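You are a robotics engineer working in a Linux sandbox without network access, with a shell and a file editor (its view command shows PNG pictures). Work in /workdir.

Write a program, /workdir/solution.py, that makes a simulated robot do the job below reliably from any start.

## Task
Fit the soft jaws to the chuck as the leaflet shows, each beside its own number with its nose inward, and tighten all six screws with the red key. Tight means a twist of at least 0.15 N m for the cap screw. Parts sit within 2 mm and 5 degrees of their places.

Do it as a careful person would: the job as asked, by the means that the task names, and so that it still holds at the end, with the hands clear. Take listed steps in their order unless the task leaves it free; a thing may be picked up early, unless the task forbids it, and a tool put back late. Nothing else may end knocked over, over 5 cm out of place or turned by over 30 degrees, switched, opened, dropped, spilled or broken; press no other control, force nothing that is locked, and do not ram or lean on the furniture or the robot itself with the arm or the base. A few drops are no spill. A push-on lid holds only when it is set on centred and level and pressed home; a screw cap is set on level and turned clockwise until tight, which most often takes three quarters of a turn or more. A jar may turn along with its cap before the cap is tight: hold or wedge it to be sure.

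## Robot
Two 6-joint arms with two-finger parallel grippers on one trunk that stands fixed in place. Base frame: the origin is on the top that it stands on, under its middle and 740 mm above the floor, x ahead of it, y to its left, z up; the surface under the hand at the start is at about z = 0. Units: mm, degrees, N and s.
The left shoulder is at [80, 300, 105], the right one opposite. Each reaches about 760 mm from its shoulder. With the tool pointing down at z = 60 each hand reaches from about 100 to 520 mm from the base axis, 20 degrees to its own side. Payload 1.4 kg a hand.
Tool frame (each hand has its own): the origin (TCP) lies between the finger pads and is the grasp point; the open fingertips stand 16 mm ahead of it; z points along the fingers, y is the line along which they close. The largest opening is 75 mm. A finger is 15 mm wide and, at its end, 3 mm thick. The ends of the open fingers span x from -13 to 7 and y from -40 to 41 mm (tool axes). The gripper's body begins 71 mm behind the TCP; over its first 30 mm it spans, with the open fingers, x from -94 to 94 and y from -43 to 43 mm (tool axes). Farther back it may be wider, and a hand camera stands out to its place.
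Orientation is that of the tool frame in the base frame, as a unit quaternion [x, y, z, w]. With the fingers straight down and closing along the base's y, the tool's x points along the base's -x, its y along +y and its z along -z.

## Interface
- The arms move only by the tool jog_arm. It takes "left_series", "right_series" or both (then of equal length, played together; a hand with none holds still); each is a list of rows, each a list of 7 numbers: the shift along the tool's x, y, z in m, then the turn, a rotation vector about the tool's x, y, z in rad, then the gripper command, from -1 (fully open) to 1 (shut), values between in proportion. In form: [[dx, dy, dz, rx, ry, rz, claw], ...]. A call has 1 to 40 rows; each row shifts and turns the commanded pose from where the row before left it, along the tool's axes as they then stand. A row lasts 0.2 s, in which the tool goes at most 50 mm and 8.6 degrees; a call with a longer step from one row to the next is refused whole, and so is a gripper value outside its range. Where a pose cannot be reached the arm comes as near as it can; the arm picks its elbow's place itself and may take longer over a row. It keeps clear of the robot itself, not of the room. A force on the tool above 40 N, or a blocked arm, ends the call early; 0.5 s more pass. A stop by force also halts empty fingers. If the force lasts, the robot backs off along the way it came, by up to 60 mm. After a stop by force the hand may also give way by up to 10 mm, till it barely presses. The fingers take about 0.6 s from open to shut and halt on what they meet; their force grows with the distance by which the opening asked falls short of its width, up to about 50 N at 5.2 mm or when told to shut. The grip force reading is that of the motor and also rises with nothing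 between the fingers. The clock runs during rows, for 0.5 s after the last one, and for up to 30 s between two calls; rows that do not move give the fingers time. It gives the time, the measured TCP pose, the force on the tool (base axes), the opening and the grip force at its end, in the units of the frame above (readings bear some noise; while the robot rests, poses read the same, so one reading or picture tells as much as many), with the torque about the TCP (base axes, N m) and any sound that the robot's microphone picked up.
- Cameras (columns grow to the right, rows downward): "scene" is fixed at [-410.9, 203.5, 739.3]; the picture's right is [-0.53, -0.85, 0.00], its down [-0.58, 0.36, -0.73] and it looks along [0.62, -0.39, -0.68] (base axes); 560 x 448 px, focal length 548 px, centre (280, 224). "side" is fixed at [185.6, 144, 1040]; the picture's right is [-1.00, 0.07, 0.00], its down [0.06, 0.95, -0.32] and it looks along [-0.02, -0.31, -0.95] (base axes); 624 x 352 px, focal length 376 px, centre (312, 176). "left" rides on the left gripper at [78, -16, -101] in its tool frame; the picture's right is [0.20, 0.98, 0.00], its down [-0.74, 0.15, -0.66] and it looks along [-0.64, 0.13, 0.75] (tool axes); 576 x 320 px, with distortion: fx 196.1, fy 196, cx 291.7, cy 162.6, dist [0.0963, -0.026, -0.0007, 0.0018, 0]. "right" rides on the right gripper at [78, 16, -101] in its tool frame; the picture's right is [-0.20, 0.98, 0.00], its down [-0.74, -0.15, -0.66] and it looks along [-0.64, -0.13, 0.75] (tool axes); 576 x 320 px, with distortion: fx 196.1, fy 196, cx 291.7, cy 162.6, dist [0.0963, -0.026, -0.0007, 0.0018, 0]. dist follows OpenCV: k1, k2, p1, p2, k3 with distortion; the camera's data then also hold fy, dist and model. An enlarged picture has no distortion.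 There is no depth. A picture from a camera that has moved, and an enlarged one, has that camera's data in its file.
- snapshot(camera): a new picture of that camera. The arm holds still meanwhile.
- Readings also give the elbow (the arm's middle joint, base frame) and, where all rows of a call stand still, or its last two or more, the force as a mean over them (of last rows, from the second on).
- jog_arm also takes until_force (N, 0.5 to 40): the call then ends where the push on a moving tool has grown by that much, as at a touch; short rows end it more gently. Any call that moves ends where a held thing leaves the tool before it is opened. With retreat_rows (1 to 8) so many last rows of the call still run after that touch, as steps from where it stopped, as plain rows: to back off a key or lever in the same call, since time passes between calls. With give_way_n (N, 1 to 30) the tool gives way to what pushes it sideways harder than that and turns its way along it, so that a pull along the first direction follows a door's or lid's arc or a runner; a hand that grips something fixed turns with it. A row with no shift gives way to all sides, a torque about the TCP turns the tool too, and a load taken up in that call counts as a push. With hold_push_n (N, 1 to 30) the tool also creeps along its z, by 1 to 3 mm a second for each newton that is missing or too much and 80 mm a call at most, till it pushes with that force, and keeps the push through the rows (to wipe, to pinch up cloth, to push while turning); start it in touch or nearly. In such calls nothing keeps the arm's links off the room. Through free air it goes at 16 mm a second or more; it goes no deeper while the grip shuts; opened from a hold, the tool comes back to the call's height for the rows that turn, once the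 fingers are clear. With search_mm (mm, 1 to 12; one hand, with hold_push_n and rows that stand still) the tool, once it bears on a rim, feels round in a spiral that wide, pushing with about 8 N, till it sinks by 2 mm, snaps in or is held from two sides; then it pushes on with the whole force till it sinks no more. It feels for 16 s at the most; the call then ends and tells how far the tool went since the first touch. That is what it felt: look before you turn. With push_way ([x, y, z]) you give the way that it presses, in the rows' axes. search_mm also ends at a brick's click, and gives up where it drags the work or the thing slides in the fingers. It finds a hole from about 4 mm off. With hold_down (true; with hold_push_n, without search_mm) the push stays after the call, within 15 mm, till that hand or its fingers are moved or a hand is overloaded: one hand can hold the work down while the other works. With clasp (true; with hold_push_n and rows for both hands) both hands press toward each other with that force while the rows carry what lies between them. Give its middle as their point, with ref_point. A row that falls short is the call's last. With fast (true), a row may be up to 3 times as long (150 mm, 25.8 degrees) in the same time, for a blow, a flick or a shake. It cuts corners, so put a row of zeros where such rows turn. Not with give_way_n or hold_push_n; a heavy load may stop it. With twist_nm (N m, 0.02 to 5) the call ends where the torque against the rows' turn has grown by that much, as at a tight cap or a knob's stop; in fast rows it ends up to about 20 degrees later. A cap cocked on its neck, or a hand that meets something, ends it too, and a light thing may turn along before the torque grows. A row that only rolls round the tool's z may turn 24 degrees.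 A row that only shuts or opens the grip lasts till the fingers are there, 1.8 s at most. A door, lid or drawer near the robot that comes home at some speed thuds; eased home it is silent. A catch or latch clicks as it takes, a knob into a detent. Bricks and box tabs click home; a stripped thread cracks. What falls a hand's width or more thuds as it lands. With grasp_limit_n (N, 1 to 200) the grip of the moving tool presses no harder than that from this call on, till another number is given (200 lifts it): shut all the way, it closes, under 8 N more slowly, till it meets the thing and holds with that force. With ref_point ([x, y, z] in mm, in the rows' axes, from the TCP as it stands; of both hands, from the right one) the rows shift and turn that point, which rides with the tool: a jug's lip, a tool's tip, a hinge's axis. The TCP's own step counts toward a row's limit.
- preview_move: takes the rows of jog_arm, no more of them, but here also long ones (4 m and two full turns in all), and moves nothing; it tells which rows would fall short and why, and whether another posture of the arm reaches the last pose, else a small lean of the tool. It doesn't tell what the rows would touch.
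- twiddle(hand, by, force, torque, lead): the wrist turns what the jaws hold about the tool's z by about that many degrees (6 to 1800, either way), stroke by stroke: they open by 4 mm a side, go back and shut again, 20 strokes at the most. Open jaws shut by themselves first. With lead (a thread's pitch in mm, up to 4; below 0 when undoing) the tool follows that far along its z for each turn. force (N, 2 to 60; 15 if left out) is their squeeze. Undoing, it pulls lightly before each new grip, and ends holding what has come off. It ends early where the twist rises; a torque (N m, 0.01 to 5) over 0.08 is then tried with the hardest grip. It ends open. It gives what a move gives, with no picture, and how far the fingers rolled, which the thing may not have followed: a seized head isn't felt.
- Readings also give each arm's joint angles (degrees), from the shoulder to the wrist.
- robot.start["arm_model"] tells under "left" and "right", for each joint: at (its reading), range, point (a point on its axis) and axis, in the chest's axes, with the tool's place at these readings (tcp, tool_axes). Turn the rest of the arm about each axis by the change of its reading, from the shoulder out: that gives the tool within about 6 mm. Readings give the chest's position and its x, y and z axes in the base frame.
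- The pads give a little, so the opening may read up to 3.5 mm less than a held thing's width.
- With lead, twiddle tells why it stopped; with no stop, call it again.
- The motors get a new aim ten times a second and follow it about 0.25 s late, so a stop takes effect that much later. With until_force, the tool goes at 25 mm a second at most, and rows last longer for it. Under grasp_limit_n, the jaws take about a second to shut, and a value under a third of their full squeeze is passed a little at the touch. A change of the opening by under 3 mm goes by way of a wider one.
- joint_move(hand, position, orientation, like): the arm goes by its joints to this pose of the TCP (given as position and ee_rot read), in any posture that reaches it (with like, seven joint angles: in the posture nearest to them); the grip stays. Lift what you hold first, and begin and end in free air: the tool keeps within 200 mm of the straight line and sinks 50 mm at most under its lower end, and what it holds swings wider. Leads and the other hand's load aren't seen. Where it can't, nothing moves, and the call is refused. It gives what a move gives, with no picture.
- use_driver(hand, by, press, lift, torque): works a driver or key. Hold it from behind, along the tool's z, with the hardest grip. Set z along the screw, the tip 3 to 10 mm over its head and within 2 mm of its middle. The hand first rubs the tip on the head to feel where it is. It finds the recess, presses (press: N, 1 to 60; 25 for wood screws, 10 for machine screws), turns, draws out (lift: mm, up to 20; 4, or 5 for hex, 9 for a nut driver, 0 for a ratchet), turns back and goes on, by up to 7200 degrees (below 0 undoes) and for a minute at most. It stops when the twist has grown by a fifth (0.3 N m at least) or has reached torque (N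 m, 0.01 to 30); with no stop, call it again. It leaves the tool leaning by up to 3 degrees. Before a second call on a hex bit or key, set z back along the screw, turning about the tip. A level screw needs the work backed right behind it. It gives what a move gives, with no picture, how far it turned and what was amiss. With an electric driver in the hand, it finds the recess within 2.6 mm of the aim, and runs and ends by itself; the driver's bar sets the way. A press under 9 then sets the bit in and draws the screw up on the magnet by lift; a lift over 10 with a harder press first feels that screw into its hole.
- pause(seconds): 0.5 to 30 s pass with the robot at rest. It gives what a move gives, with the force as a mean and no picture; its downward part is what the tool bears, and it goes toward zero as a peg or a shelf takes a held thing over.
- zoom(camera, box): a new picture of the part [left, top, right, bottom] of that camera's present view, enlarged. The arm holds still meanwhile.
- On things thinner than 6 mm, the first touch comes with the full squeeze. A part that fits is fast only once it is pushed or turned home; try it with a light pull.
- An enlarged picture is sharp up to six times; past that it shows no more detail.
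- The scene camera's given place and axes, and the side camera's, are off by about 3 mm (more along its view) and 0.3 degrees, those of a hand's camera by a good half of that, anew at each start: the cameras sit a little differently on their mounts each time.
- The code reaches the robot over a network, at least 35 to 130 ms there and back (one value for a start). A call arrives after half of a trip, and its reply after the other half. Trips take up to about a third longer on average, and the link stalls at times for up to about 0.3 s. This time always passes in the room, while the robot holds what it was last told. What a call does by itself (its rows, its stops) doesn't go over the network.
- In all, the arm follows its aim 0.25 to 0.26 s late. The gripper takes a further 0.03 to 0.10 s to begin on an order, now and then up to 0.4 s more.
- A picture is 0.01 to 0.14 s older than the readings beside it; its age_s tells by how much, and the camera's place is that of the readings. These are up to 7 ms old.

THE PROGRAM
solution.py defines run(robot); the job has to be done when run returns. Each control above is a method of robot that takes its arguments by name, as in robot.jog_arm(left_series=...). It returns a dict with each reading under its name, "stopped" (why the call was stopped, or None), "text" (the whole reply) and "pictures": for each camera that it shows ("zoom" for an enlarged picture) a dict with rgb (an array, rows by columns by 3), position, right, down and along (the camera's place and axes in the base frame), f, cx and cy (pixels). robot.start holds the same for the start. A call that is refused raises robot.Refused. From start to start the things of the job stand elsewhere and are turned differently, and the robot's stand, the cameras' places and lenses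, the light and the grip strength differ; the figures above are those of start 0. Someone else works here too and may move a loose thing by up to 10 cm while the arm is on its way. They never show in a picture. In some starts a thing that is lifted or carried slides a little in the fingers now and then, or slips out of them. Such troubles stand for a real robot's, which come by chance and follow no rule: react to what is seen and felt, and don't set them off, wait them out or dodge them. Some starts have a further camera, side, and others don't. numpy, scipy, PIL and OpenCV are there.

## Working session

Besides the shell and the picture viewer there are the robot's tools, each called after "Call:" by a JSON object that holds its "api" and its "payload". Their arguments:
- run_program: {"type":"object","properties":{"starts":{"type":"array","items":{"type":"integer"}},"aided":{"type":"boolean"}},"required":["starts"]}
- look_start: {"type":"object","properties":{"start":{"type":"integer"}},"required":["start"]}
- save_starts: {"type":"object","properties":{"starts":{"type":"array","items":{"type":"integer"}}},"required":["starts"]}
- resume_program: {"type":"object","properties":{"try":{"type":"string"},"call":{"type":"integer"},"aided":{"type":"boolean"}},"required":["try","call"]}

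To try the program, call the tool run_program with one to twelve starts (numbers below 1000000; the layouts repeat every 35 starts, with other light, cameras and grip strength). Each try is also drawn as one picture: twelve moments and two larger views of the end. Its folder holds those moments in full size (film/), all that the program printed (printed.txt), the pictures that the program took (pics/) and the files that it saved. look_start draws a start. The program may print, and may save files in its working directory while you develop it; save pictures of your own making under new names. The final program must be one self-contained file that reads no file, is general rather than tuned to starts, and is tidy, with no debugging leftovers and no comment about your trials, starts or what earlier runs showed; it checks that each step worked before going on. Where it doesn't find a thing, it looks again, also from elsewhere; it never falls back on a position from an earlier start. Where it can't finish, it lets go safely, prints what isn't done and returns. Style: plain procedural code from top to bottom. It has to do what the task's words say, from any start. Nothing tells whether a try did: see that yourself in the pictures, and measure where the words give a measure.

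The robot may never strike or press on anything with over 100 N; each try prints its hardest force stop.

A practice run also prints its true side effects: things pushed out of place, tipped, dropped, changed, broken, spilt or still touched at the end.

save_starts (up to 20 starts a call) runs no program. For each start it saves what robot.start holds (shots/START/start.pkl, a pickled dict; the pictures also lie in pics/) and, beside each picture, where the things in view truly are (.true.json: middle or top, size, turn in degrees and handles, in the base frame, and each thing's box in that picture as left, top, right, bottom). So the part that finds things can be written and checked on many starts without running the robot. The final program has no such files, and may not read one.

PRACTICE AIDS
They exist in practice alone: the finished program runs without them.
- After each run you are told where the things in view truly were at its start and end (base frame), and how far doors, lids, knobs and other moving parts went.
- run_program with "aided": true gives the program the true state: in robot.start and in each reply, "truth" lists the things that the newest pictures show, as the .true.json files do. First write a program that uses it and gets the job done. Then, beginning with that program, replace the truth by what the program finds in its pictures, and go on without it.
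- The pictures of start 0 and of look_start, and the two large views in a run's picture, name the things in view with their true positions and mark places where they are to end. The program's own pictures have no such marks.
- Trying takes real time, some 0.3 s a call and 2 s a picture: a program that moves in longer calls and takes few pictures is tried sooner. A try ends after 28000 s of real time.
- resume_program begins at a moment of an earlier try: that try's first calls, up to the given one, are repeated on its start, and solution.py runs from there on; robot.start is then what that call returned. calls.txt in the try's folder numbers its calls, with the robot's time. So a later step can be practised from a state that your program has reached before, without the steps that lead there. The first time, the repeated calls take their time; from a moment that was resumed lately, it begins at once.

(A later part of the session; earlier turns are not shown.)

```bash
cd /workdir; cat dev/m3.py dev/m4.py
```

```text
from m2 import *

# ---------------------------------------------------------------- the things of the job
# Each thing has an outline for the cameras and solids (frame, half sides, corner radius) for the planner.

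CHUCK_TOP, SEAT, HOLE = 55.5, 6.5, 13.
SCREW, SHANK, KEY = 35., 27., 110.
PLATE, BLOCK = 6., 20.
BLOCK_HOLES = np.c_[tuple(grid((-45, 0, 45), (-25, 25), (BLOCK,)))]
RED, TAN = HUES[0], (.8, .2, -1)


def solid(middle, half, radius=0., R=np.eye(3)):
    return frame(middle, R), np.array(half, float), radius


def post(radius, low, high):
    return solid((0, 0, (low + high) / 2), (radius, radius, (high - low) / 2), radius)


def rod(a, b, radius):
    way = unit(b - a)
    side = unit(np.cross(way, [.3, .9, .1]))
    return solid((a + b) / 2, (radius, radius, np.linalg.norm(b - a) / 2 + radius / 2), radius, np.c_[side, np.cross(way, side), way])


def make_chuck(pose):
    rows, solids = [], [post(82.5, -CHUCK_TOP, 0), solid((0, 0, PLATE / 2 - CHUCK_TOP), (95, 95, PLATE / 2))]
    for k in range(3):
        rows += [patch(polar(62, 30 + 120 * k), (10, 0, 0), (0, 9, 0), HUES[k]), ring(polar(58, 78 + 120 * k), 7.5, DARK),
                 ring((0, 0, -.8), 82.5, ANY, 14, 120 * k + 14, 120 * k + 106)]
        rows += [ring(polar(r, 120 * k, 8), 3.45, DARK, 10) for r in (42, 68)]
        solids.append(solid(polar(55, 120 * k, 4), (28, 13, 4), 0, spin(2, 120 * k * DEG)))
    return Bag(kind="chuck", pose=pose, outline=np.vstack(rows), solids=solids)


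def seat_of(chuck, k):
    return chuck.pose @ flat(*polar(55, 120 * k, SEAT), 120 * k + 180)


def make_jaw(k, pose):
    """Its origin lies under the middle between the holes; x points to the nose."""
    rows = [ring((x, 0, 30), 8, ANY, 16) for x in (-HOLE, HOLE)]
    rows += [patch((0, 0, 30), (4.8, 0, 0), (0, 9.9, 0), HUES[k]), patch((3.4, 0, 30), (29.6, 0, 0), (0, 13.1, 0), ANY, 8, (1, 2, 3)),
             patch((-26.1, 0, 17.3), (0, -12, 0), (0, 0, 11.8), HUES[k]), segment((43, -5, 24.5), (43, 5, 24.5), (1, 0, 0), ANY, 3, UP)]
    for s in (-1, 1):
        rows += [patch((0, s * 13.1, 16.5), (-s * 9, 0, 0), (0, 0, 8.9), HUES[k], 5),
                 segment((-26, s * 13.1, .6), (25, s * 13.1, .6), -UP, ANY, 6, (0, s, 0)),
                 segment((-26.1, s * 13.1, 4), (-26.1, s * 13.1, 30), (-1, 0, 0), ANY, 5, (0, s, 0)),
                 segment((33, s * 13.1, 24.5), (43, s * 5, 24.5), (.6, s * .8, 0), ANY, 4, UP),
                 segment((33, s * 13.1, 4), (43, s * 5, 4), -UP, ANY, 4, (.6, s * .8, 0))]
    return Bag(kind="jaw", number=k, pose=pose, placed=False, outline=np.vstack(rows), solids=[solid((3.5, 0, 15), (29.5, 13, 15)), solid((34, 0, 14.5), (9, 9, 10.5), 5)])


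def screw_outline(sunk, eye):
    """A screw with its tip at the origin, of which the lowest part may be out of sight."""
    if sunk > SHANK:
        return drum(eye, 6.42, sunk, SCREW, DARK, 5, (0, 1), .15)
    shank = drum(eye, 3.93, sunk, SHANK, DARK, 14, (sunk == 0, 0), .45)
    head = drum(eye, 6.42, SHANK, SCREW, DARK, 5, (1, 1), .15)
    return np.vstack([unless_overlapped(shank, eye, in_drum(7, SHANK - .5, SCREW)), unless_overlapped(head, eye, in_drum(4.5, 0, SHANK - 1))])


def make_screw(pose, sunk=0.):
    return Bag(kind="screw", pose=pose, sunk=sunk, placed=False, tries=0, berth=-4 * (pose[2, 2] < .5),
               outline=partial(screw_outline, sunk), solids=[post(4, 0, SHANK), post(6.5, SHANK, SCREW)])


def key_outline(sunk, eye):
    """The key with its tip at the origin and its handle along x. Drawn out, it shows only the near end of its handle."""
    middle, half = np.array([0, 0, KEY - 9.7]), np.array([40, 8.8, 9.7])

    def in_handle(P):
        return (np.abs(P - middle) < half).all(-1)
    handle = unless_overlapped(rounded_box(eye, middle, half, 4.8, RED, (14, 6, 6)), eye, in_drum(7.5, 79.5, 90))
    return np.vstack([handle if sunk else handle[handle[:, 0] < -18],
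                      unless_overlapped(drum(eye, 7, 79.5, 90, RED, 5, (1, 0), .3), eye, in_handle),
                      unless_overlapped(barrel(eye, 3.3, sunk, 79, ANY, 24), eye, lambda P: in_handle(P) | in_drum(7.5, 79.5, 92)(P))])


def make_key(pose, sunk=0.):
    return Bag(kind="key", pose=pose, outline=partial(key_outline, sunk), solids=[post(3.5, 0, 80), post(7, 80, 92), solid((0, 0, KEY - 10), (40, 9, 10))])


def make_holder(key):
    return Bag(kind="holder", pose=key.pose @ frame(-10 * UP), solids=[solid((0, 0, 22), (24, 24, 23))])


def make_block(pose):
    """The wooden block with six holes for screws."""
    rows = [patch((0, 0, BLOCK), (68.5, 0, 0), (0, 49.5, 0), TAN, 12)] + [ring(hole, 4.2, DARK, 8) for hole in BLOCK_HOLES]
    return Bag(kind="block", pose=pose, outline=np.vstack(rows), solids=[solid((0, 0, BLOCK / 2), (70, 50, BLOCK / 2))])


def make_leaflet(pose, berth):
    """A folded card that stands like a roof; its ridge runs along x."""
    return Bag(kind="leaflet", pose=pose, berth=berth, solids=[solid((0, s * 38, 130), (218, 10, 143), 0, spin(0, s * 20 * DEG)) for s in (-1, 1)])


def make_wall(chuck, leaflet):
    """The chuck's plate lies square on the bench, whose wall is behind the leaflet."""
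    yaw = yaw_of(leaflet.pose) + wrap(yaw_of(chuck.pose) - yaw_of(leaflet.pose), 90)
    return Bag(kind="wall", pose=flat(*chuck.pose[:2, 3], 0, yaw), solids=[solid((0, 540, 400), (1200, 100, 400))])


def corners(thing, pose=None):
    """Points whose hull holds the thing."""
    points = []
    for T, half, radius in thing.solids:
        a, z = grid(np.arange(22.5, 360, 45) * DEG, (-half[2], half[2]))
        out = np.c_[np.cos(a), np.sin(a)]
        points.append(apply(T, np.c_[np.sign(out) * (half[:2] - radius) + 1.08 * radius * out, z]))
    return apply(thing.pose if pose is None else pose, np.vstack(points))


def middle_of(thing):
    points = corners(thing, np.eye(4))
    return apply(thing.pose, (points.min(0) + points.max(0)) / 2)


def cover_thing(picture, thing, margin=2.):
    for part in thing.solids:
        cover(picture, corners(Bag(pose=thing.pose, solids=[part])), margin * picture.f / 150)


def view(arm, points, pad=8, hide=()):
    """An enlarged picture of these points, with the hand, its load and the given things masked."""
    picture = prepare(look(arm, points, pad), arm.mount)
    for thing in hide:
        cover_thing(picture, thing)
    return picture


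def outline_points(thing):
    return apply(thing.pose, thing.outline[:, :3]) if thing.kind == "chuck" else corners(thing)


# ---------------------------------------------------------------- calibration
# The joints read a few degrees off. Sightings of one fixed thing from many sides tell by how much.

def note_sighting(arm, picture, found):
    seen = inverse(picture.pose) @ found.pose
    tool = inverse(arm.mount @ seen)
    lever = np.block([[tool[:3, :3], np.cross(tool[:3, 3], tool[:3, :3].T).T], [np.zeros((3, 3)), tool[:3, :3]]])
    scatter = 2 * np.linalg.inv(found.information) + lever @ np.diag([.4 ** 2] * 3 + [(.15 * DEG) ** 2] * 3) @ lever.T
    arm.samples.append((picture.q, seen, np.linalg.inv(np.linalg.cholesky(scatter))))


def calibrate(arm, thing, height):
    q, seen, whiten = (np.array(a) for a in zip(*arm.samples))
    x, y = thing.pose[:2, 3]
    guess = flat(x, y, height, yaw_of(thing.pose))
    spread = np.array([.3, 1, 1.5, 3, 3, 3, .01, .3, .3, .7, .7, .01, 2, 2, 2, .3, .3, .3, 50, 50, 5, 20])

    def misses(v, lenience):
        arm.bias, arm.sag = v[:6] * DEG, v[6:12] * DEG
        arm.mount = arm.stated_mount @ nudge(np.r_[v[12:15], v[15:18] * DEG])
        thing.pose, arm.lift = guess @ flat(v[18], v[19], 0, v[21]), v[20]
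        D = inverse(true_pose(arm, q) @ arm.mount @ seen) @ thing.pose
        e = np.einsum("nij,nj->ni", whiten, np.c_[D[:, :3, 3], turn_of(D[:, :3, :3])])
        size = np.linalg.norm(e, axis=1, keepdims=True)
        return np.r_[(e / np.sqrt(1 + lenience * size ** 2)).ravel(), v / spread]
    v = np.zeros(len(spread))
    for lenience in (0, 1 / 36):
        v = least_squares(misses, v, x_scale=spread, max_nfev=20, args=(lenience,)).x
    misses(v, lenience)
from m3 import *

# ---------------------------------------------------------------- keeping clear


def hand_beads(arm, gap):
    """Balls (x, y, z, radius) that fill the hand, in the tool's frame."""
    beads = []
    for z, back in ((15.5, -6), (11, -12), (6, -18), (0, -25), (-8, -35), (-17, -47), (-27, -60), (-38, -92)):
        r = 1.5 + (15.5 - z) * .16
        beads += [(x, s * (gap / 2 + r), z, r) for s in (-1, 1) for x in np.linspace(back + r, 6.5 - r, 3 + (back < -20) + (back < -50))]
    wide = max(43, gap / 2 + 24) - 15
    beads += [(x, y, -61, 17) for x, y in zip(*grid(np.linspace(-82, -7, 4), np.linspace(-wide, wide, 4)))]
    beads += [(-44, 0, z, 36) for z in (-100, -135, -170)]
    eye = arm.stated_mount[:3, 3]
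    return np.array(beads + [(*(eye + [7, 0, -4]), 24), (45, eye[1], -112, 16), (12, eye[1] / 2, -112, 18)])


def thing_beads(thing, pose):
    beads = []
    for T, half, _ in thing.solids:
        axis, r = np.argmax(half), np.sort(half)[1]
        along = np.linspace(r - half[axis], half[axis] - r, int(half[axis] / max(r, 5)) + 2)
        beads.append(np.c_[apply(pose @ T, along[:, None] * np.eye(3)[axis]), np.full(len(along), r)])
    return np.vstack(beads)


def distance(points, things):
    """From each point to the nearest of these things, up to 100 mm."""
    flat_points = points.reshape(-1, 3)
    nearest = np.full(len(flat_points), 100.)
    for thing in things:
        hull = corners(thing)
        near = np.nonzero(((flat_points > hull.min(0) - 100) & (flat_points < hull.max(0) + 100)).all(1))[0]
        for T, half, radius in thing.solids:
            p = np.abs(apply(inverse(thing.pose @ T), flat_points[near])) - half
            a, b = p[:, 0] + radius, p[:, 1] + radius
            side = np.hypot(np.maximum(a, 0), np.maximum(b, 0)) + np.minimum(np.maximum(a, b), 0) - radius
            d = np.hypot(np.maximum(side, 0), np.maximum(p[:, 2], 0)) + np.minimum(np.maximum(side, p[:, 2]), 0)
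            nearest[near] = np.minimum(nearest[near], d - getattr(thing, "berth", 0))
    return nearest.reshape(points.shape[:-1])


def arm_beads(arm, q):
    """Balls along the links behind the hand, in the room."""
    T, shoulder, elbow, hinge, wrist, _ = forward(arm, q + arm.bias, True)
    places = [wrist, hinge] + [hinge + (elbow - hinge) * k / 4 for k in range(1, 5)] + [(elbow + shoulder) / 2]
    return np.stack(places, -2), np.array([42, 45, 40, 40, 40, 48, 45])


def arm_as_thing(arm):
    T, shoulder, elbow, hinge, wrist, _ = forward(arm, arm.q + arm.bias, True)
    hand = (T @ frame((0, 0, -90)), np.array([100., 65, 108]), 0.)
    return Bag(kind="arm", pose=np.eye(4), berth=32, solids=[rod(np.r_[arm.base, 0], shoulder, 62), rod(shoulder, elbow, 45), rod(elbow, hinge, 45), rod(hinge, wrist, 45), hand])


def make_mast():
    """The post that leans back between the arms, with the room that the robot keeps round it."""
    foot, lean = np.array([8., 0, 60]), np.array([-188., 0, 420])
    return Bag(kind="mast", pose=np.eye(4), berth=5, solids=[solid((-6, 0, 30), (57, 57, 30), 57), rod(foot, foot + lean, 28), rod(foot + .55 * lean, foot + lean, 70)])


def clearance(arm, q, gap=None, skip=(), load=True, floor=0.):
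    """Room in mm between the arm at each of these joint readings and everything known."""
    q = np.atleast_2d(q)
    beads = hand_beads(arm, arm.gap if gap is None else gap)
    if arm.held and load:
        beads = np.vstack([beads, thing_beads(arm.held, arm.grip)])
    links, radii = arm_beads(arm, q)
    points = np.concatenate([apply(true_pose(arm, q), beads[:, :3]), links], 1)
    things = [t for t in arm.things if t is not arm.held and not any(t is s for s in skip)] + [arm_as_thing(arm.other)]
    own = np.hypot(np.linalg.norm(points[..., :2] - arm.base, axis=-1), np.maximum(points[..., 2] - 85, 0)) - 92
    own[:, len(beads):] = 200
    free = (np.minimum(np.minimum(distance(points, things), points[..., 2] - floor), own) - np.r_[beads[:, 3], radii]).min(1)
    return np.min([free] + [span(q, blocked) - 4 for blocked in arm.blocked], 0)


def rate(arm, poses, gap=None, skip=(), load=True, floor=0.):
    """For each pose, the degrees to the joints' limits and the room around the arm (-99: out of reach)."""
    q = joints_for(arm, poses)
    spare = np.where(np.linalg.norm((true_pose(arm, q) - poses)[:, :3, 3], axis=1) < 1, room(q), -99)
    free = np.full(len(q), -99.)
    if (spare > 0).any():
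        free[spare > 0] = clearance(arm, q[spare > 0], gap, skip, load, floor)
    return spare, free


def span(a, b):
    return np.abs((a - b) * [2.5, 2.5, 2, 1.2, 1, .8]).max(-1) / DEG


def way_is_free(arm, a, b, margin, ends):
    """Near its ends a way need not be roomier than they are."""
    n = int(span(a, b) / 4) + 2
    s = np.linspace(0, 1, n + 1)[1:-1]
    need = np.minimum(margin, np.minimum(ends[0] - 2 + .2 * s * span(a, b), ends[1] - 2 + .2 * (1 - s) * span(a, b)))
    return (clearance(arm, a + s[:, None] * (b - a), floor=arm.floor) >= need).all()


def route(arm, goal, margin=22):
    """Joint aims that lead from here to the goal without touching anything."""
    ends = np.array([arm.q, goal])
    free = clearance(arm, ends, floor=arm.floor)
    if way_is_free(arm, arm.q, goal, margin, free):
        return [goal]
    rng, T = arm.dice, true_pose(arm, ends)
    raised = np.concatenate([frame(rng.normal(0, 12, (40, 3)) + rng.uniform(15, 130, (40, 1)) * UP) @ t for t in T])
    mixed = ends[0] + rng.uniform(-.1, 1.1, (220, 1)) * (ends[1] - ends[0]) + rng.normal(0, [15, 20, 20, 25, 15, 20], (220, 6)) * DEG
    nodes = np.clip(np.vstack([joints_for(arm, raised), mixed - [0, 15 * DEG, 0, 0, 0, 0]]), LOW + DEG, HIGH - DEG)
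    nodes = nodes[clearance(arm, nodes, floor=arm.floor) > margin + 3]
    nodes = nodes[np.argsort(span(nodes, ends[0]) + span(nodes, ends[1]))][:110]
    outward, inward = [], []
    for node in nodes:
        leaves, arrives = (way_is_free(arm, ends[k], node, margin, (free[k], 99)) for k in (0, 1))
        if leaves and arrives:
            return [node, goal]
        for a, b in [(node, b) for b in inward[:6] if leaves] + [(a, node) for a in outward[:6] if arrives]:
            if way_is_free(arm, a, b, margin, (99, 99)):
                return [a, b, goal]
        outward, inward = outward + [node] * int(leaves), inward + [node] * int(arrives)
    if margin > 8:
        return route(arm, goal, margin / 2)
    raise Trouble("no free way for the " + arm.hand + " arm")


# ---------------------------------------------------------------- moving


def eased(start, aims, pace):
    """The way through these aims in steps of about pace degrees that begin and end gently."""
    path = np.array([start] + list(aims))
    along = np.r_[0, np.cumsum(span(path[1:], path[:-1]) + 1e-6)]
    n = int(along[-1] / pace) + 3
    steps = np.minimum(np.minimum(np.arange(1, n + 1), np.arange(n, 0, -1)) / 2.5, 1)
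    at = np.union1d(np.cumsum(steps) / steps.sum() * along[-1] * (1 - 1e-9), along[1:-1])
    return np.stack([np.interp(at, along, path[:, j]) for j in range(6)], 1)


def heed(arm, share):
    """In free air the readings show how far the arm's aim has crept from where it is thought to be."""
    arm.aim = arm.aim + share * (arm.q + arm.way * SLACK - arm.aim)


def travel(arm, T):
    goal = np.clip(joints_for(arm, T), LOW, HIGH)
    for _ in range(4):
        if not play(arm, eased(arm.aim, route(arm, goal), 9 if arm.held else 12)) and span(arm.q, goal) < 10:
            return heed(arm, .7)
        dbg("travel short", (arm.q - goal) / DEG)
        arm.aim = arm.q.copy()
    raise Trouble("the " + arm.hand + " arm is blocked")


def line(arm, A, B, step):
    """Joint readings along the straight way from A to B, about step mm or degrees apart."""
    v = between(A, B)
    n = int(np.ceil(max(np.linalg.norm(v[:3]), np.linalg.norm(v[3:]) / DEG, 1e-3) / step))
    return joints_for(arm, np.array([A @ nudge(v * k / n) for k in range(1, n + 1)]))


def levers(arm, q, point):
    """How a point of the tool moves (mm) and turns (rad) per radian of each joint."""
    T, moved = true_pose(arm, q), true_pose(arm, q + 1e-5 * np.eye(6))
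    return np.c_[apply(moved, np.array([point], float))[:, 0] - apply(T, point), turn_of(moved[:, :3, :3] @ T[:3, :3].T)].T / 1e-5


def pressing(arm, q, point):
    """The change of aim, a millimetre deep, that pushes this point of the tool straight down."""
    rise = levers(arm, q, point)[2]
    return -rise * GIVE / (rise ** 2 @ GIVE)


def with_lead(arm, path):
    """Aims that run ahead of the path by as much as the joints' friction holds them back."""
    aims, way, last = [], arm.way, arm.aim - arm.way * SLACK
    for q in path:
        way, last = np.clip(way + (q - last) / (.5 * SLACK), -1, 1), q
        aims.append(np.clip(q + way * SLACK, LOW - DEG, HIGH + DEG))
    return aims, way


def aimed_pose(arm):
    return true_pose(arm, arm.aim - arm.way * SLACK)


def follow(arm, path, **options):
    aims, way = with_lead(arm, path)
    stop = play(arm, aims, **options)
    arm.way = 0 * way if stop else way
    return stop


def glide(arm, T, step=8.):
    if follow(arm, line(arm, aimed_pose(arm), T, step)):
        raise Trouble("the " + arm.hand + " hand is held up")


def withdraw(arm):
    """Raise the hand out of the reach of what lies on the table."""
    T = true_pose(arm)
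    path = line(arm, T, shifted(T, np.clip(130 - T[2, 3], 0, 50) * UP), 8)
    if room(path[0]) > -1:
        follow(arm, path[room(path) > -1])


def settle(arm, T, point=(0, 0, 0), within=.8, tries=5):
    """Shake the joints free of their friction until this point of the tool rests where T puts it."""
    goal = joints_for(arm, T)
    for k in range(tries):
        play(arm, [goal + a * SLACK for a in (1.8, -1.6, 1.3, -1.1, .9, -.7, 0)])
        arm.way = np.zeros(6)
        miss = apply(true_pose(arm), point) - apply(T, point)
        if np.linalg.norm(miss * [1, 1, .4]) < within:
            break
        heed(arm, .7 if k == 0 else .4)
    return miss


def set_gap(arm, gap, **options):
    arm.claw = float(np.clip(1 - gap / 37.5, -1, 1))
    return play(arm, [arm.aim] * 2, **options)
```

```bash
cd /workdir; cat dev/m5.py
```

```text
from m4 import *

# ---------------------------------------------------------------- looking round


def wide_view(arm):
    return prepare(look(arm, box=[0, 0, *arm.size]), arm.mount)


def peaks(picture, colour, sigma, least, most=12):
    """Pixels of small patches that stand out in this colour, strongest first."""
    plane = picture.rgb.astype("f4") @ np.array(colour, "f4")
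    if colour is DARK:
        plane = -60 * np.log(15 - plane)
    blob = cv2.GaussianBlur(plane, (0, 0), sigma) - cv2.GaussianBlur(plane, (0, 0), 3 * sigma)
    blob[picture.hidden > 0] = 0
    width = 2 * int(2.5 * sigma) + 1
    v, u = np.nonzero((blob >= cv2.dilate(blob, np.ones((width, width)))) & (blob > least))
    order = np.argsort(-blob[v, u])[:most]
    return np.c_[u, v][order].astype(float)


def spot_chuck(picture):
    """The best place for the chuck that pairs of coloured labels suggest: (score, pose)."""
    chuck, best = make_chuck(np.eye(4)), (0., None)
    labels = [polar(62, 30 + 120 * k) for k in range(3)]
    spots = [at_height(picture, peaks(picture, HUES[k], 2.5, 14, 8), CHUCK_TOP) for k in range(3)]
    for k in range(3):
        known = labels[(k + 1) % 3] - labels[k]
        for a in spots[k]:
            for b in spots[(k + 1) % 3]:
                if abs(np.linalg.norm(b - a) / np.linalg.norm(known) - 1) < .25 and np.linalg.norm(a - picture.pose[:3, 3]) < 520:
                    yaw = (np.arctan2(*(b - a)[1::-1]) - np.arctan2(*known[1::-1])) / DEG
                    T = flat(*(a + b) / 2, yaw) @ frame(-labels[k] - known / 2)
                    found = fit([picture], T, chuck.outline, (20, 20, 20, 4, 4, 6), reaches=(6, 4, 2.5, 2))
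                    if found.count > best[0]:
                        best = found.count, found.pose
    return best


def table_map(pictures, middle, half, step, z=0.):
    """The pictures laid on a level plane: their colours (NaN where unseen) and the plane's points."""
    axis = np.arange(-half, half + 1, step)
    points = np.stack([*np.meshgrid(middle[0] + axis, middle[1] + axis), np.full((len(axis),) * 2, z)], -1)
    layers = []
    for picture in pictures:
        X = apply(inverse(picture.pose), points)
        layers.append(np.where(in_sight(picture, X)[..., None], sample(blurred(picture, 1.), pixels(picture, X)), np.nan))
    return np.array(layers), points


def spot_leaflet(pictures, chuck):
    """The card stands behind the chuck and faces the robot. Its foot is a long straight border between the table and white paper."""
    layers, points = table_map(pictures, chuck.pose[:2, 3], 480, 4.)
    white, n = layers.min(-1), len(points)
    seen = np.isfinite(white)
    white = (np.nansum(white, 0) / np.maximum(seen.sum(0), 1)).astype("f4")
    planes = np.dstack([white, seen.any(0).astype("f4")])
    best = (0., None)
    for yaw in np.arctan2(*chuck.pose[1::-1, 3]) / DEG + np.arange(-160, 21, 2):
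        M = cv2.getRotationMatrix2D(((n - 1) / 2,) * 2, yaw, 1)
        turned = cv2.warpAffine(planes, M, (n, n))

        def mean(width, dx, dy):
            box = np.roll(cv2.blur(turned, (width, 4)), (-dy, -dx), (0, 1))
            return box[..., 0] / np.maximum(box[..., 1], .01), box[..., 1]
        (paper, a), (table, b) = mean(105, 0, 3), mean(105, 0, -2)
        score = (paper - table) * np.minimum(np.minimum(a, b) / .7, 1)
        for side in (-1, 1):
            (inner, a), (outer, b) = mean(5, side * 49, 3), mean(5, side * 57, 3)
            score += .2 * (inner - outer) * np.minimum(a, b)
        score[:n // 2 + 20] = score[n // 2 + 90:] = score[:, :n // 2 - 75] = score[:, n // 2 + 75:] = 0
        v, u = np.unravel_index(np.argmax(score), score.shape)
        if score[v, u] > best[0]:
            best = score[v, u], flat(*chuck.pose[:2, 3], 0, yaw) @ frame((4 * (u - (n - 1) / 2), 4 * (v - (n - 1) / 2) + 96, 0))
    return best


def lookout(arm, heading, radius=180., roll=0.):
    return frame(np.r_[arm.base, 0] + polar(radius, heading, 195.), facing(heading, radius / 9 - 12) @ spin(2, roll * DEG))


def bearing_of(arm, point):
    return np.arctan2(point[1] - arm.base[1], point[0] - arm.base[0]) / DEG


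def of_kind(arm, *kinds):
    return [t for t in arm.things if t.kind in kinds]


def locate(picture, thing, poses, reach, spread, level=True):
    """Search for the thing within reach (mm) of these poses, then fit it. spread as for fit."""
    scale = picture.f / np.linalg.norm(poses[0][:3, 3] - picture.pose[:3, 3])
    score, T = slide(picture, poses, thing.outline, reach * scale, level or None)
    coarse = max(4., reach * scale / 6)
    found = fit([picture], T, thing.outline, spread, reaches=(coarse, (coarse + 3) / 2, 3, 2.5, 2.5))
    found.score = score
    return found


def viewpoints(arm, point, spot, yaws, tilts, leans, margin):
    """Free poses from which the point lies at that spot of the tool's frame, with their joint readings."""
    yaw, tilt, lean = grid(bearing_of(arm, point) + np.array(yaws), tilts, leans)
    R = facing(yaw, tilt, lean)
    poses = frame(point - R @ np.array(spot, float), R)
    spare, free = rate(arm, poses, floor=arm.floor)
    poses = poses[(spare > 3) & (free > margin)]
    return poses, joints_for(arm, poses)


def spread_out(arm, poses, q, count):
    """That many of the poses, as unlike as can be, in an order that keeps the way short."""
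    chosen = [np.argmin(span(q, arm.q))]
    while len(chosen) < min(count, len(q)):
        chosen.append(np.argmax(np.min([np.linalg.norm((q - q[k]) * [1, 1.5, 1.5, 1, 1.2, .7], axis=1) for k in chosen], 0)))
    here, order = arm.q, []
    while chosen:
        order.append(chosen.pop(np.argmin(span(q[chosen], here))))
        here = q[order[-1]]
    return poses[order]


def sight(arm, thing, reach, hide=()):
    """Look at a thing that stands about where it is thought to be. Returns the picture and the fit."""
    picture = view(arm, outline_points(thing), 4 + reach, hide)
    return picture, locate(picture, thing, [thing.pose], reach, (reach, reach, reach, 4, 4, 5), False)


def calibrate_on(arm, thing, height, spot, count):
    point = apply(thing.pose, (0, 0, 0 if thing.kind == "chuck" else 20))
    poses, q = viewpoints(arm, point, spot, range(-105, 106, 15), (-10, 0, 10, 20, 30, 40, 50), (-25, -12, 0, 12, 25), 12)
    if len(poses) == 0:
        raise Trouble("no place to look at the " + thing.kind + " from")
    for T in spread_out(arm, poses, q, count):
        travel(arm, T)
        picture, found = sight(arm, thing, 14)
        dbg("cal", round(found.share, 2), found.count, between(thing.pose, found.pose)[:3], arm.q / DEG)
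        if found.share > .55 and found.count > 70:
            note_sighting(arm, picture, found)
            calibrate(arm, thing, height)
    dbg("calibrated", len(arm.samples), arm.bias / DEG, arm.sag / DEG, between(arm.stated_mount, arm.mount) / [1, 1, 1, DEG, DEG, DEG], thing.pose[:3, 3], yaw_of(thing.pose))


def find_chuck(arm):
    """Sweep the table with the hand's camera; find the chuck and the leaflet, and calibrate on the chuck."""
    here, pictures, chuck = true_pose(arm), [], None
    bearing, radius = bearing_of(arm, here[:3, 3]), np.linalg.norm(here[:2, 3] - arm.base)
    raised = frame(np.r_[arm.base, 0] + polar(radius - 15, bearing, max(here[2, 3], 150)), facing(bearing, 10))
    play(arm, eased(arm.aim, np.clip(joints_for(arm, np.array([raised, lookout(arm, bearing)])), LOW, HIGH), 12))
    for heading in (-45, -15, 10, 35, 60, 85):
        play(arm, eased(arm.aim, [joints_for(arm, lookout(arm, heading))], 12))
        pictures.append(wide_view(arm))
        count, T = spot_chuck(pictures[-1])
        if count > 130:
            chuck = make_chuck(T)
            picture, found = sight(arm, chuck, 5)
            note_sighting(arm, picture, found)
    if chuck is None:
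        raise Trouble("the chuck isn't found")
    calibrate(arm, chuck, CHUCK_TOP)
    leaflet = make_leaflet(np.eye(4), 25)
    arm.things += [chuck, leaflet]
    for berth in (25, 8):
        for picture in pictures:
            picture.pose = true_pose(arm, picture.q) @ arm.mount
        leaflet.pose, leaflet.berth = spot_leaflet(pictures, chuck)[1], berth
        dbg("leaflet", leaflet.pose[:2, 3], yaw_of(leaflet.pose))
        if berth == 25:
            calibrate_on(arm, chuck, CHUCK_TOP, (25, 0, 105), 9)
    arm.things.append(make_wall(chuck, leaflet))
    return chuck


def park(arm):
    """Fold the arm, then swing it away to its own side."""
    side, folded = 1 if arm.hand == "left" else -1, lookout(arm, arm.q[0] / DEG, 170)
    if side * arm.q[0] < 60 * DEG and rate(arm, folded[None], floor=arm.floor)[1][0] > 5:
        travel(arm, folded)
        play(arm, eased(arm.aim, route(arm, joints_for(arm, lookout(arm, side * 85, 170))), 12))
    travel(arm, lookout(arm, side * 100, 230))


def behind(picture, points, things):
    """Which of these points are hidden by the things."""
    eye = picture.pose[:3, 3]
    return distance(points[:, None] + np.linspace(0, 1, 80)[:, None] * (eye - points[:, None]), things).min(1) < 0


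def suspects(arm, picture, spots, height, far, screens):
    """The points at this height which these pixels show, unless too far off or behind things of those kinds."""
    points = at_height(picture, spots, height)
    points = points[np.linalg.norm(points - picture.pose[:3, 3], axis=1) < far]
    return points[~behind(picture, points, of_kind(arm, "mast", "leaflet", *screens))]


def box_about(point, half, low=0, high=0):
    return point + np.c_[tuple(grid((-half, half), (-half, half), (low, high)))]


def hue_number(colour):
    """Which of the three label colours this is most like."""
    tint = colour - colour.mean(-1, keepdims=True)
    return np.argmax(tint @ unit(np.array([[1, -.42, -.58], [.55, .4, -.95], [-1, .1, .9]])).T, -1)


def spot_jaw(arm, picture, k):
    """Enlarge each patch of this jaw's colour until one proves to be the jaw."""
    spots = peaks(picture, HUES[k], 2., 9, 14)
    spots = spots[hue_number(blurred(picture, 1.)[spots[:, 1].astype(int), spots[:, 0].astype(int)]) == k]
    for point in suspects(arm, picture, spots, 22, 560, ("chuck", "block", "key", "holder", "jaw"))[:3]:
        close, jaw = view(arm, box_about(point, 55), 2), make_jaw(k, np.eye(4))
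        found = locate(close, jaw, [flat(*point[:2], 0, yaw) for yaw in range(0, 360, 12)], 26, (20, 20, 10, 3, 3, 10))
        label = sample(blurred(close, 1.), project(close, apply(found.pose, np.c_[tuple(grid((-3, 3), (-8, 8), (30,)))]))[None])
        dbg("jaw?", k, point, round(found.score, 2), round(found.share, 2), found.count, found.pose[:3, 3], round(yaw_of(found.pose)))
        if found.share > .62 and found.count > 45 and hue_number(label[0].mean(0)) == k:
            jaw.pose = flat(*at_height(close, project(close, apply(found.pose, 24 * UP)), 24)[:2], 0, yaw_of(found.pose))
            return arm.things.append(jaw)


def spot_jaws(arm, picture):
    for k in {0, 1, 2} - {jaw.number for jaw in of_kind(arm, "jaw")}:
        spot_jaw(arm, picture, k)
    return len(of_kind(arm, "jaw")) == 3


def spot_key(arm, picture):
    """Enlarge each red patch until one proves to be the key's handle, standing in its holder."""
    for point in suspects(arm, picture, peaks(picture, RED, 4., 8, 8), KEY, 750, ("chuck", "jaw"))[:3]:
        close, key, bearing = view(arm, box_about(point, 50, -80, 15), 2), make_key(np.eye(4), 36), bearing_of(arm, point)
        found = locate(close, key, [flat(*point[:2], 10, bearing + yaw) for yaw in range(-84, 90, 12)], 35, (30, 30, 3, 1.5, 1.5, 10))
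        dbg("key?", point, round(found.score, 2), round(found.share, 2), found.count, found.pose[:3, 3], round(yaw_of(found.pose)))
        if found.share > .76 and found.count > 55:
            key.pose = flat(*at_height(close, project(close, apply(found.pose, (0, 0, 90))), 100)[:2], 10, yaw_of(found.pose))
            arm.things[:] = [t for t in arm.things if t.kind != "holder"] + [key, make_holder(key)]
            return True
    return False


def spot_block(arm, picture):
    """Enlarge each wide patch of the colour of wood until one proves to be the block."""
    for point in suspects(arm, picture, peaks(picture, TAN, 11., 12, 4), BLOCK, 600, ("chuck", "jaw", "key", "holder"))[:3]:
        layers, points = table_map([picture], point, 160, 4., BLOCK)
        tan = np.nan_to_num(layers[0] @ TAN, nan=-999)
        regions = cv2.connectedComponents((tan > (tan[38:43, 38:43].max() + np.median(tan[tan > -999])) / 2).astype("u1"))[1]
        wood = points[regions == regions[38:43, 38:43].max()]
        if 4500 < 16 * len(wood) < 24000:
            close, block = view(arm, box_about(wood.mean(0), 90), 2), make_block(np.eye(4))
            found = locate(close, block, [flat(*wood.mean(0)[:2], 0, yaw) for yaw in range(0, 180, 6)], 45, (30, 30, 3, 1, 1, 10))
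            dbg("block?", wood.mean(0), 16 * len(wood), round(found.score, 2), round(found.share, 2), found.count, found.pose[:3, 3], round(yaw_of(found.pose)))
            if found.share > .62 and found.count > 40:
                block.pose = flat(*at_height(close, project(close, apply(found.pose, BLOCK * UP)), BLOCK)[:2], 0, yaw_of(found.pose))
                return arm.things.append(block)


def rests(arm, point):
    """The ways in which a screw can stand, lean or lie about this point."""
    screws, ground = [], [0.]
    for chuck in of_kind(arm, "chuck"):
        out = np.abs(apply(inverse(chuck.pose), point)[:2]).max() - 95
        ground = [0.] * int(out > -12) + [PLATE] * int(out < 12)
    for block in of_kind(arm, "block"):
        local = apply(inverse(block.pose), point)[:2]
        out = np.abs(local) - (70, 50)
        if np.linalg.norm(BLOCK_HOLES[:, :2] - local, axis=1).min() < 24:
            screws.append(make_screw(frame([*point[:2], PLATE]), BLOCK - PLATE))
        if abs(out.max()) < 28:
            ways = [yaw_of(block.pose) + (180 * (local[k] > 0), 270 - 180 * (local[k] < 0))[k] for k in (0, 1) if abs(out[k]) < 28]
            screws += [make_screw(flat(*point[:2], 16.5, way + more) @ frame(R=spin(1, 35 * DEG)) @ frame(-17.5 * UP)) for way in ways for more in (-20, 0, 20)]
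        ground = ground * int(out.max() > -20) + [BLOCK] * int(out.max() < 5)
    for z in ground:
        screws += [make_screw(frame([*point[:2], z]))] * int(z < BLOCK)
        screws += [make_screw(flat(*point[:2], z + 5.4, yaw) @ frame(R=spin(1, 84 * DEG)) @ frame(-17.5 * UP)) for yaw in range(0, 360, 15)]
    return screws


def screw_view(arm, point, half):
    """An enlarged picture of a screw's place, with the chuck and its jaws masked where they stand in front."""
    picture = view(arm, box_about(point, half, -5, 5), 2, [jaw for jaw in of_kind(arm, "jaw") if jaw.placed and point[2] < CHUCK_TOP])
    if point[2] < CHUCK_TOP:
        cover(picture, apply(of_kind(arm, "chuck")[0].pose, polar(83.5, np.arange(0, 360, 10))))
    return picture


def darkness(picture, screw):
    """How bright the brighter parts of the screw's axis are, against what lies beside it."""
    rows, _, u, normal = lay_outline(picture, screw.pose, screw.outline)
    axis = apply(inverse(picture.pose) @ screw.pose, np.linspace(screw.sunk + 3, SCREW - 3, 12)[:, None] * UP)
    axis = pixels(picture, axis[in_sight(picture, axis)])
    if len(u) == 0 or len(axis) == 0:
        return 9.
    inside, beside = (sample(blurred(picture, 1.5), p[None])[0].mean(1) for p in (axis, u + 5 * normal))
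    return np.percentile(inside, 80) / np.median(beside)


def make_out_screw(arm, pictures, point, reach):
    """The screw, standing, leaning or lying, that best explains these pictures of the point, if any does."""
    lifted = [Bag(**{**vars(p), "rgb": 40 * np.log(25 + p.rgb.astype("f4")), "blurs": {}}) for p in pictures]
    best, screws = (.55, None), rests(arm, point)
    for upright, views in ((True, pictures), (False, lifted)):
        guesses = []
        for screw in [s for s in screws if (s.pose[2, 2] > .99) == upright and best[0] < .85]:
            scores, poses = zip(*[slide(p, [screw.pose], screw.outline, reach * p.f / np.linalg.norm(point - p.pose[:3, 3]), True) for p in views])
            screw.pose = poses[-1]
            guesses.append((np.mean(scores) - .015 * np.linalg.norm((poses[0] - poses[-1])[:3, 3]), screw))
        for score, screw in [guess for guess in sorted(guesses, key=lambda guess: -guess[0]) if guess[0] > .5][:1 if upright else 2]:
            middle = middle_of(screw)
            poses = [flat(*middle, yaw) @ frame(-middle) @ screw.pose for yaw in ([0] if upright else range(-9, 10, 3))]
            found = locate(views[-1], screw, poses, 3, (1.5, 1.5, 1.5, 1, 1, 1) if upright else (1, 1, 1, 6, 4, 1))
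            screw.pose = found.pose
            dbg("screw?", point, "score %.2f share %.2f n %d dark %.2f tilt %.0f sunk %d" % (score, found.share, found.count, darkness(pictures[-1], screw), np.arccos(min(1, screw.pose[2, 2])) / DEG, screw.sunk), middle_of(screw))
            if found.share > best[0] and found.count > 32 - 8 * len(pictures) and darkness(pictures[-1], screw) < 2 * found.share - .85:
                best = found.share, screw
    return best[1]


def stands_apart(picture, point):
    """Whether the dark patch at this point has lighter ground on most sides."""
    scale, image = picture.f / np.linalg.norm(point - picture.pose[:3, 3]), blurred(picture, 1.)
    light = sample(image, (project(picture, point) + polar(np.r_[0, np.full(16, 24 * scale)], 22.5 * np.arange(17))[:, :2])[None])[0].mean(1)
    return (light[1:] > 1.3 * light[0] + 3).sum() > 9


def spot_screws(arm, picture):
    """Enlarge each dark patch of about a screw's size."""
    for point in suspects(arm, picture, peaks(picture, DARK, 2.2, 12, 40), 20, 520, ("jaw", "key", "holder")):
        known = [Bag(pose=s.pose, solids=s.solids, berth=7) for s in of_kind(arm, "screw")]
        bodies = [Bag(pose=c.pose, solids=c.solids[:1]) for c in of_kind(arm, "chuck")]
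        if len(known) < 6 and 90 < np.linalg.norm(point[:2] - arm.base) < 720 and stands_apart(picture, point) and not behind(picture, point[None], known + bodies)[0]:
            screw = make_out_screw(arm, [screw_view(arm, point, 27)], point, 14)
            if screw and distance(middle_of(screw), known) > 0:
                arm.things.append(screw)
    return len(of_kind(arm, "screw")) == 6


def spot_tools(arm, picture):
    spot_jaws(arm, picture)
    if not of_kind(arm, "key"):
        spot_key(arm, picture)
    if not of_kind(arm, "block"):
        spot_block(arm, picture)
    return bool(of_kind(arm, "key") and of_kind(arm, "block"))


def survey(arm, middle, reach, spotter, stops):
    """Look over the table about a point, always from where most that is new shows, till the spotter has all it seeks."""
    off = np.c_[tuple(grid(*[np.arange(-reach, reach, 30)] * 2, (18,)))] + [*arm.dice.uniform(0, 30, 2), 0]
    points, away = off + [*middle[:2], 0], np.linalg.norm(off, axis=1) / reach
    hidden = (distance(points, arm.things) < 0) | (apply(inverse(of_kind(arm, "leaflet")[0].pose), points)[:, 1] > 60)
    chance = np.maximum(1 - away ** 2, 0) ** 2 * ~hidden
    heading, radius, roll = grid(range(-105, 121, 15) if arm.hand == "right" else range(-130, -39, 15), (170, 240, 310, 380), range(-90, 91, 45))
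    poses = lookout(arm, heading + arm.dice.uniform(-5, 5), radius, roll)
    spare, free = rate(arm, poses, floor=arm.floor)
    poses = poses[(spare > 1) & (free > 15)]
    X = apply(inverse(poses @ arm.mount), points)
    blank = prepare(Bag(rgb=np.zeros(arm.size[::-1]), pose=arm.mount, gap=arm.gap, **arm.lens), arm.mount)
    shown, q = in_sight(blank, X) & (np.linalg.norm(X, axis=2) < 460), joints_for(arm, poses)
    for _ in range(min(stops, len(poses))):
        k = np.argmax(shown @ chance / (1 + span(q, arm.q) / 400))
        travel(arm, poses[k])
        picture = wide_view(arm)
        dbg("lookout", arm.hand, poses[k][:3, 3], round(q[k, 5] / DEG), spotter.__name__, "%.1f of %.1f" % (shown[k] @ chance, chance.sum()))
        if spotter(arm, picture):
            return True
        chance[shown[k]] *= np.where(behind(picture, points[shown[k]], arm.things), .6, .12)
        shown[k] = False
    return False
```

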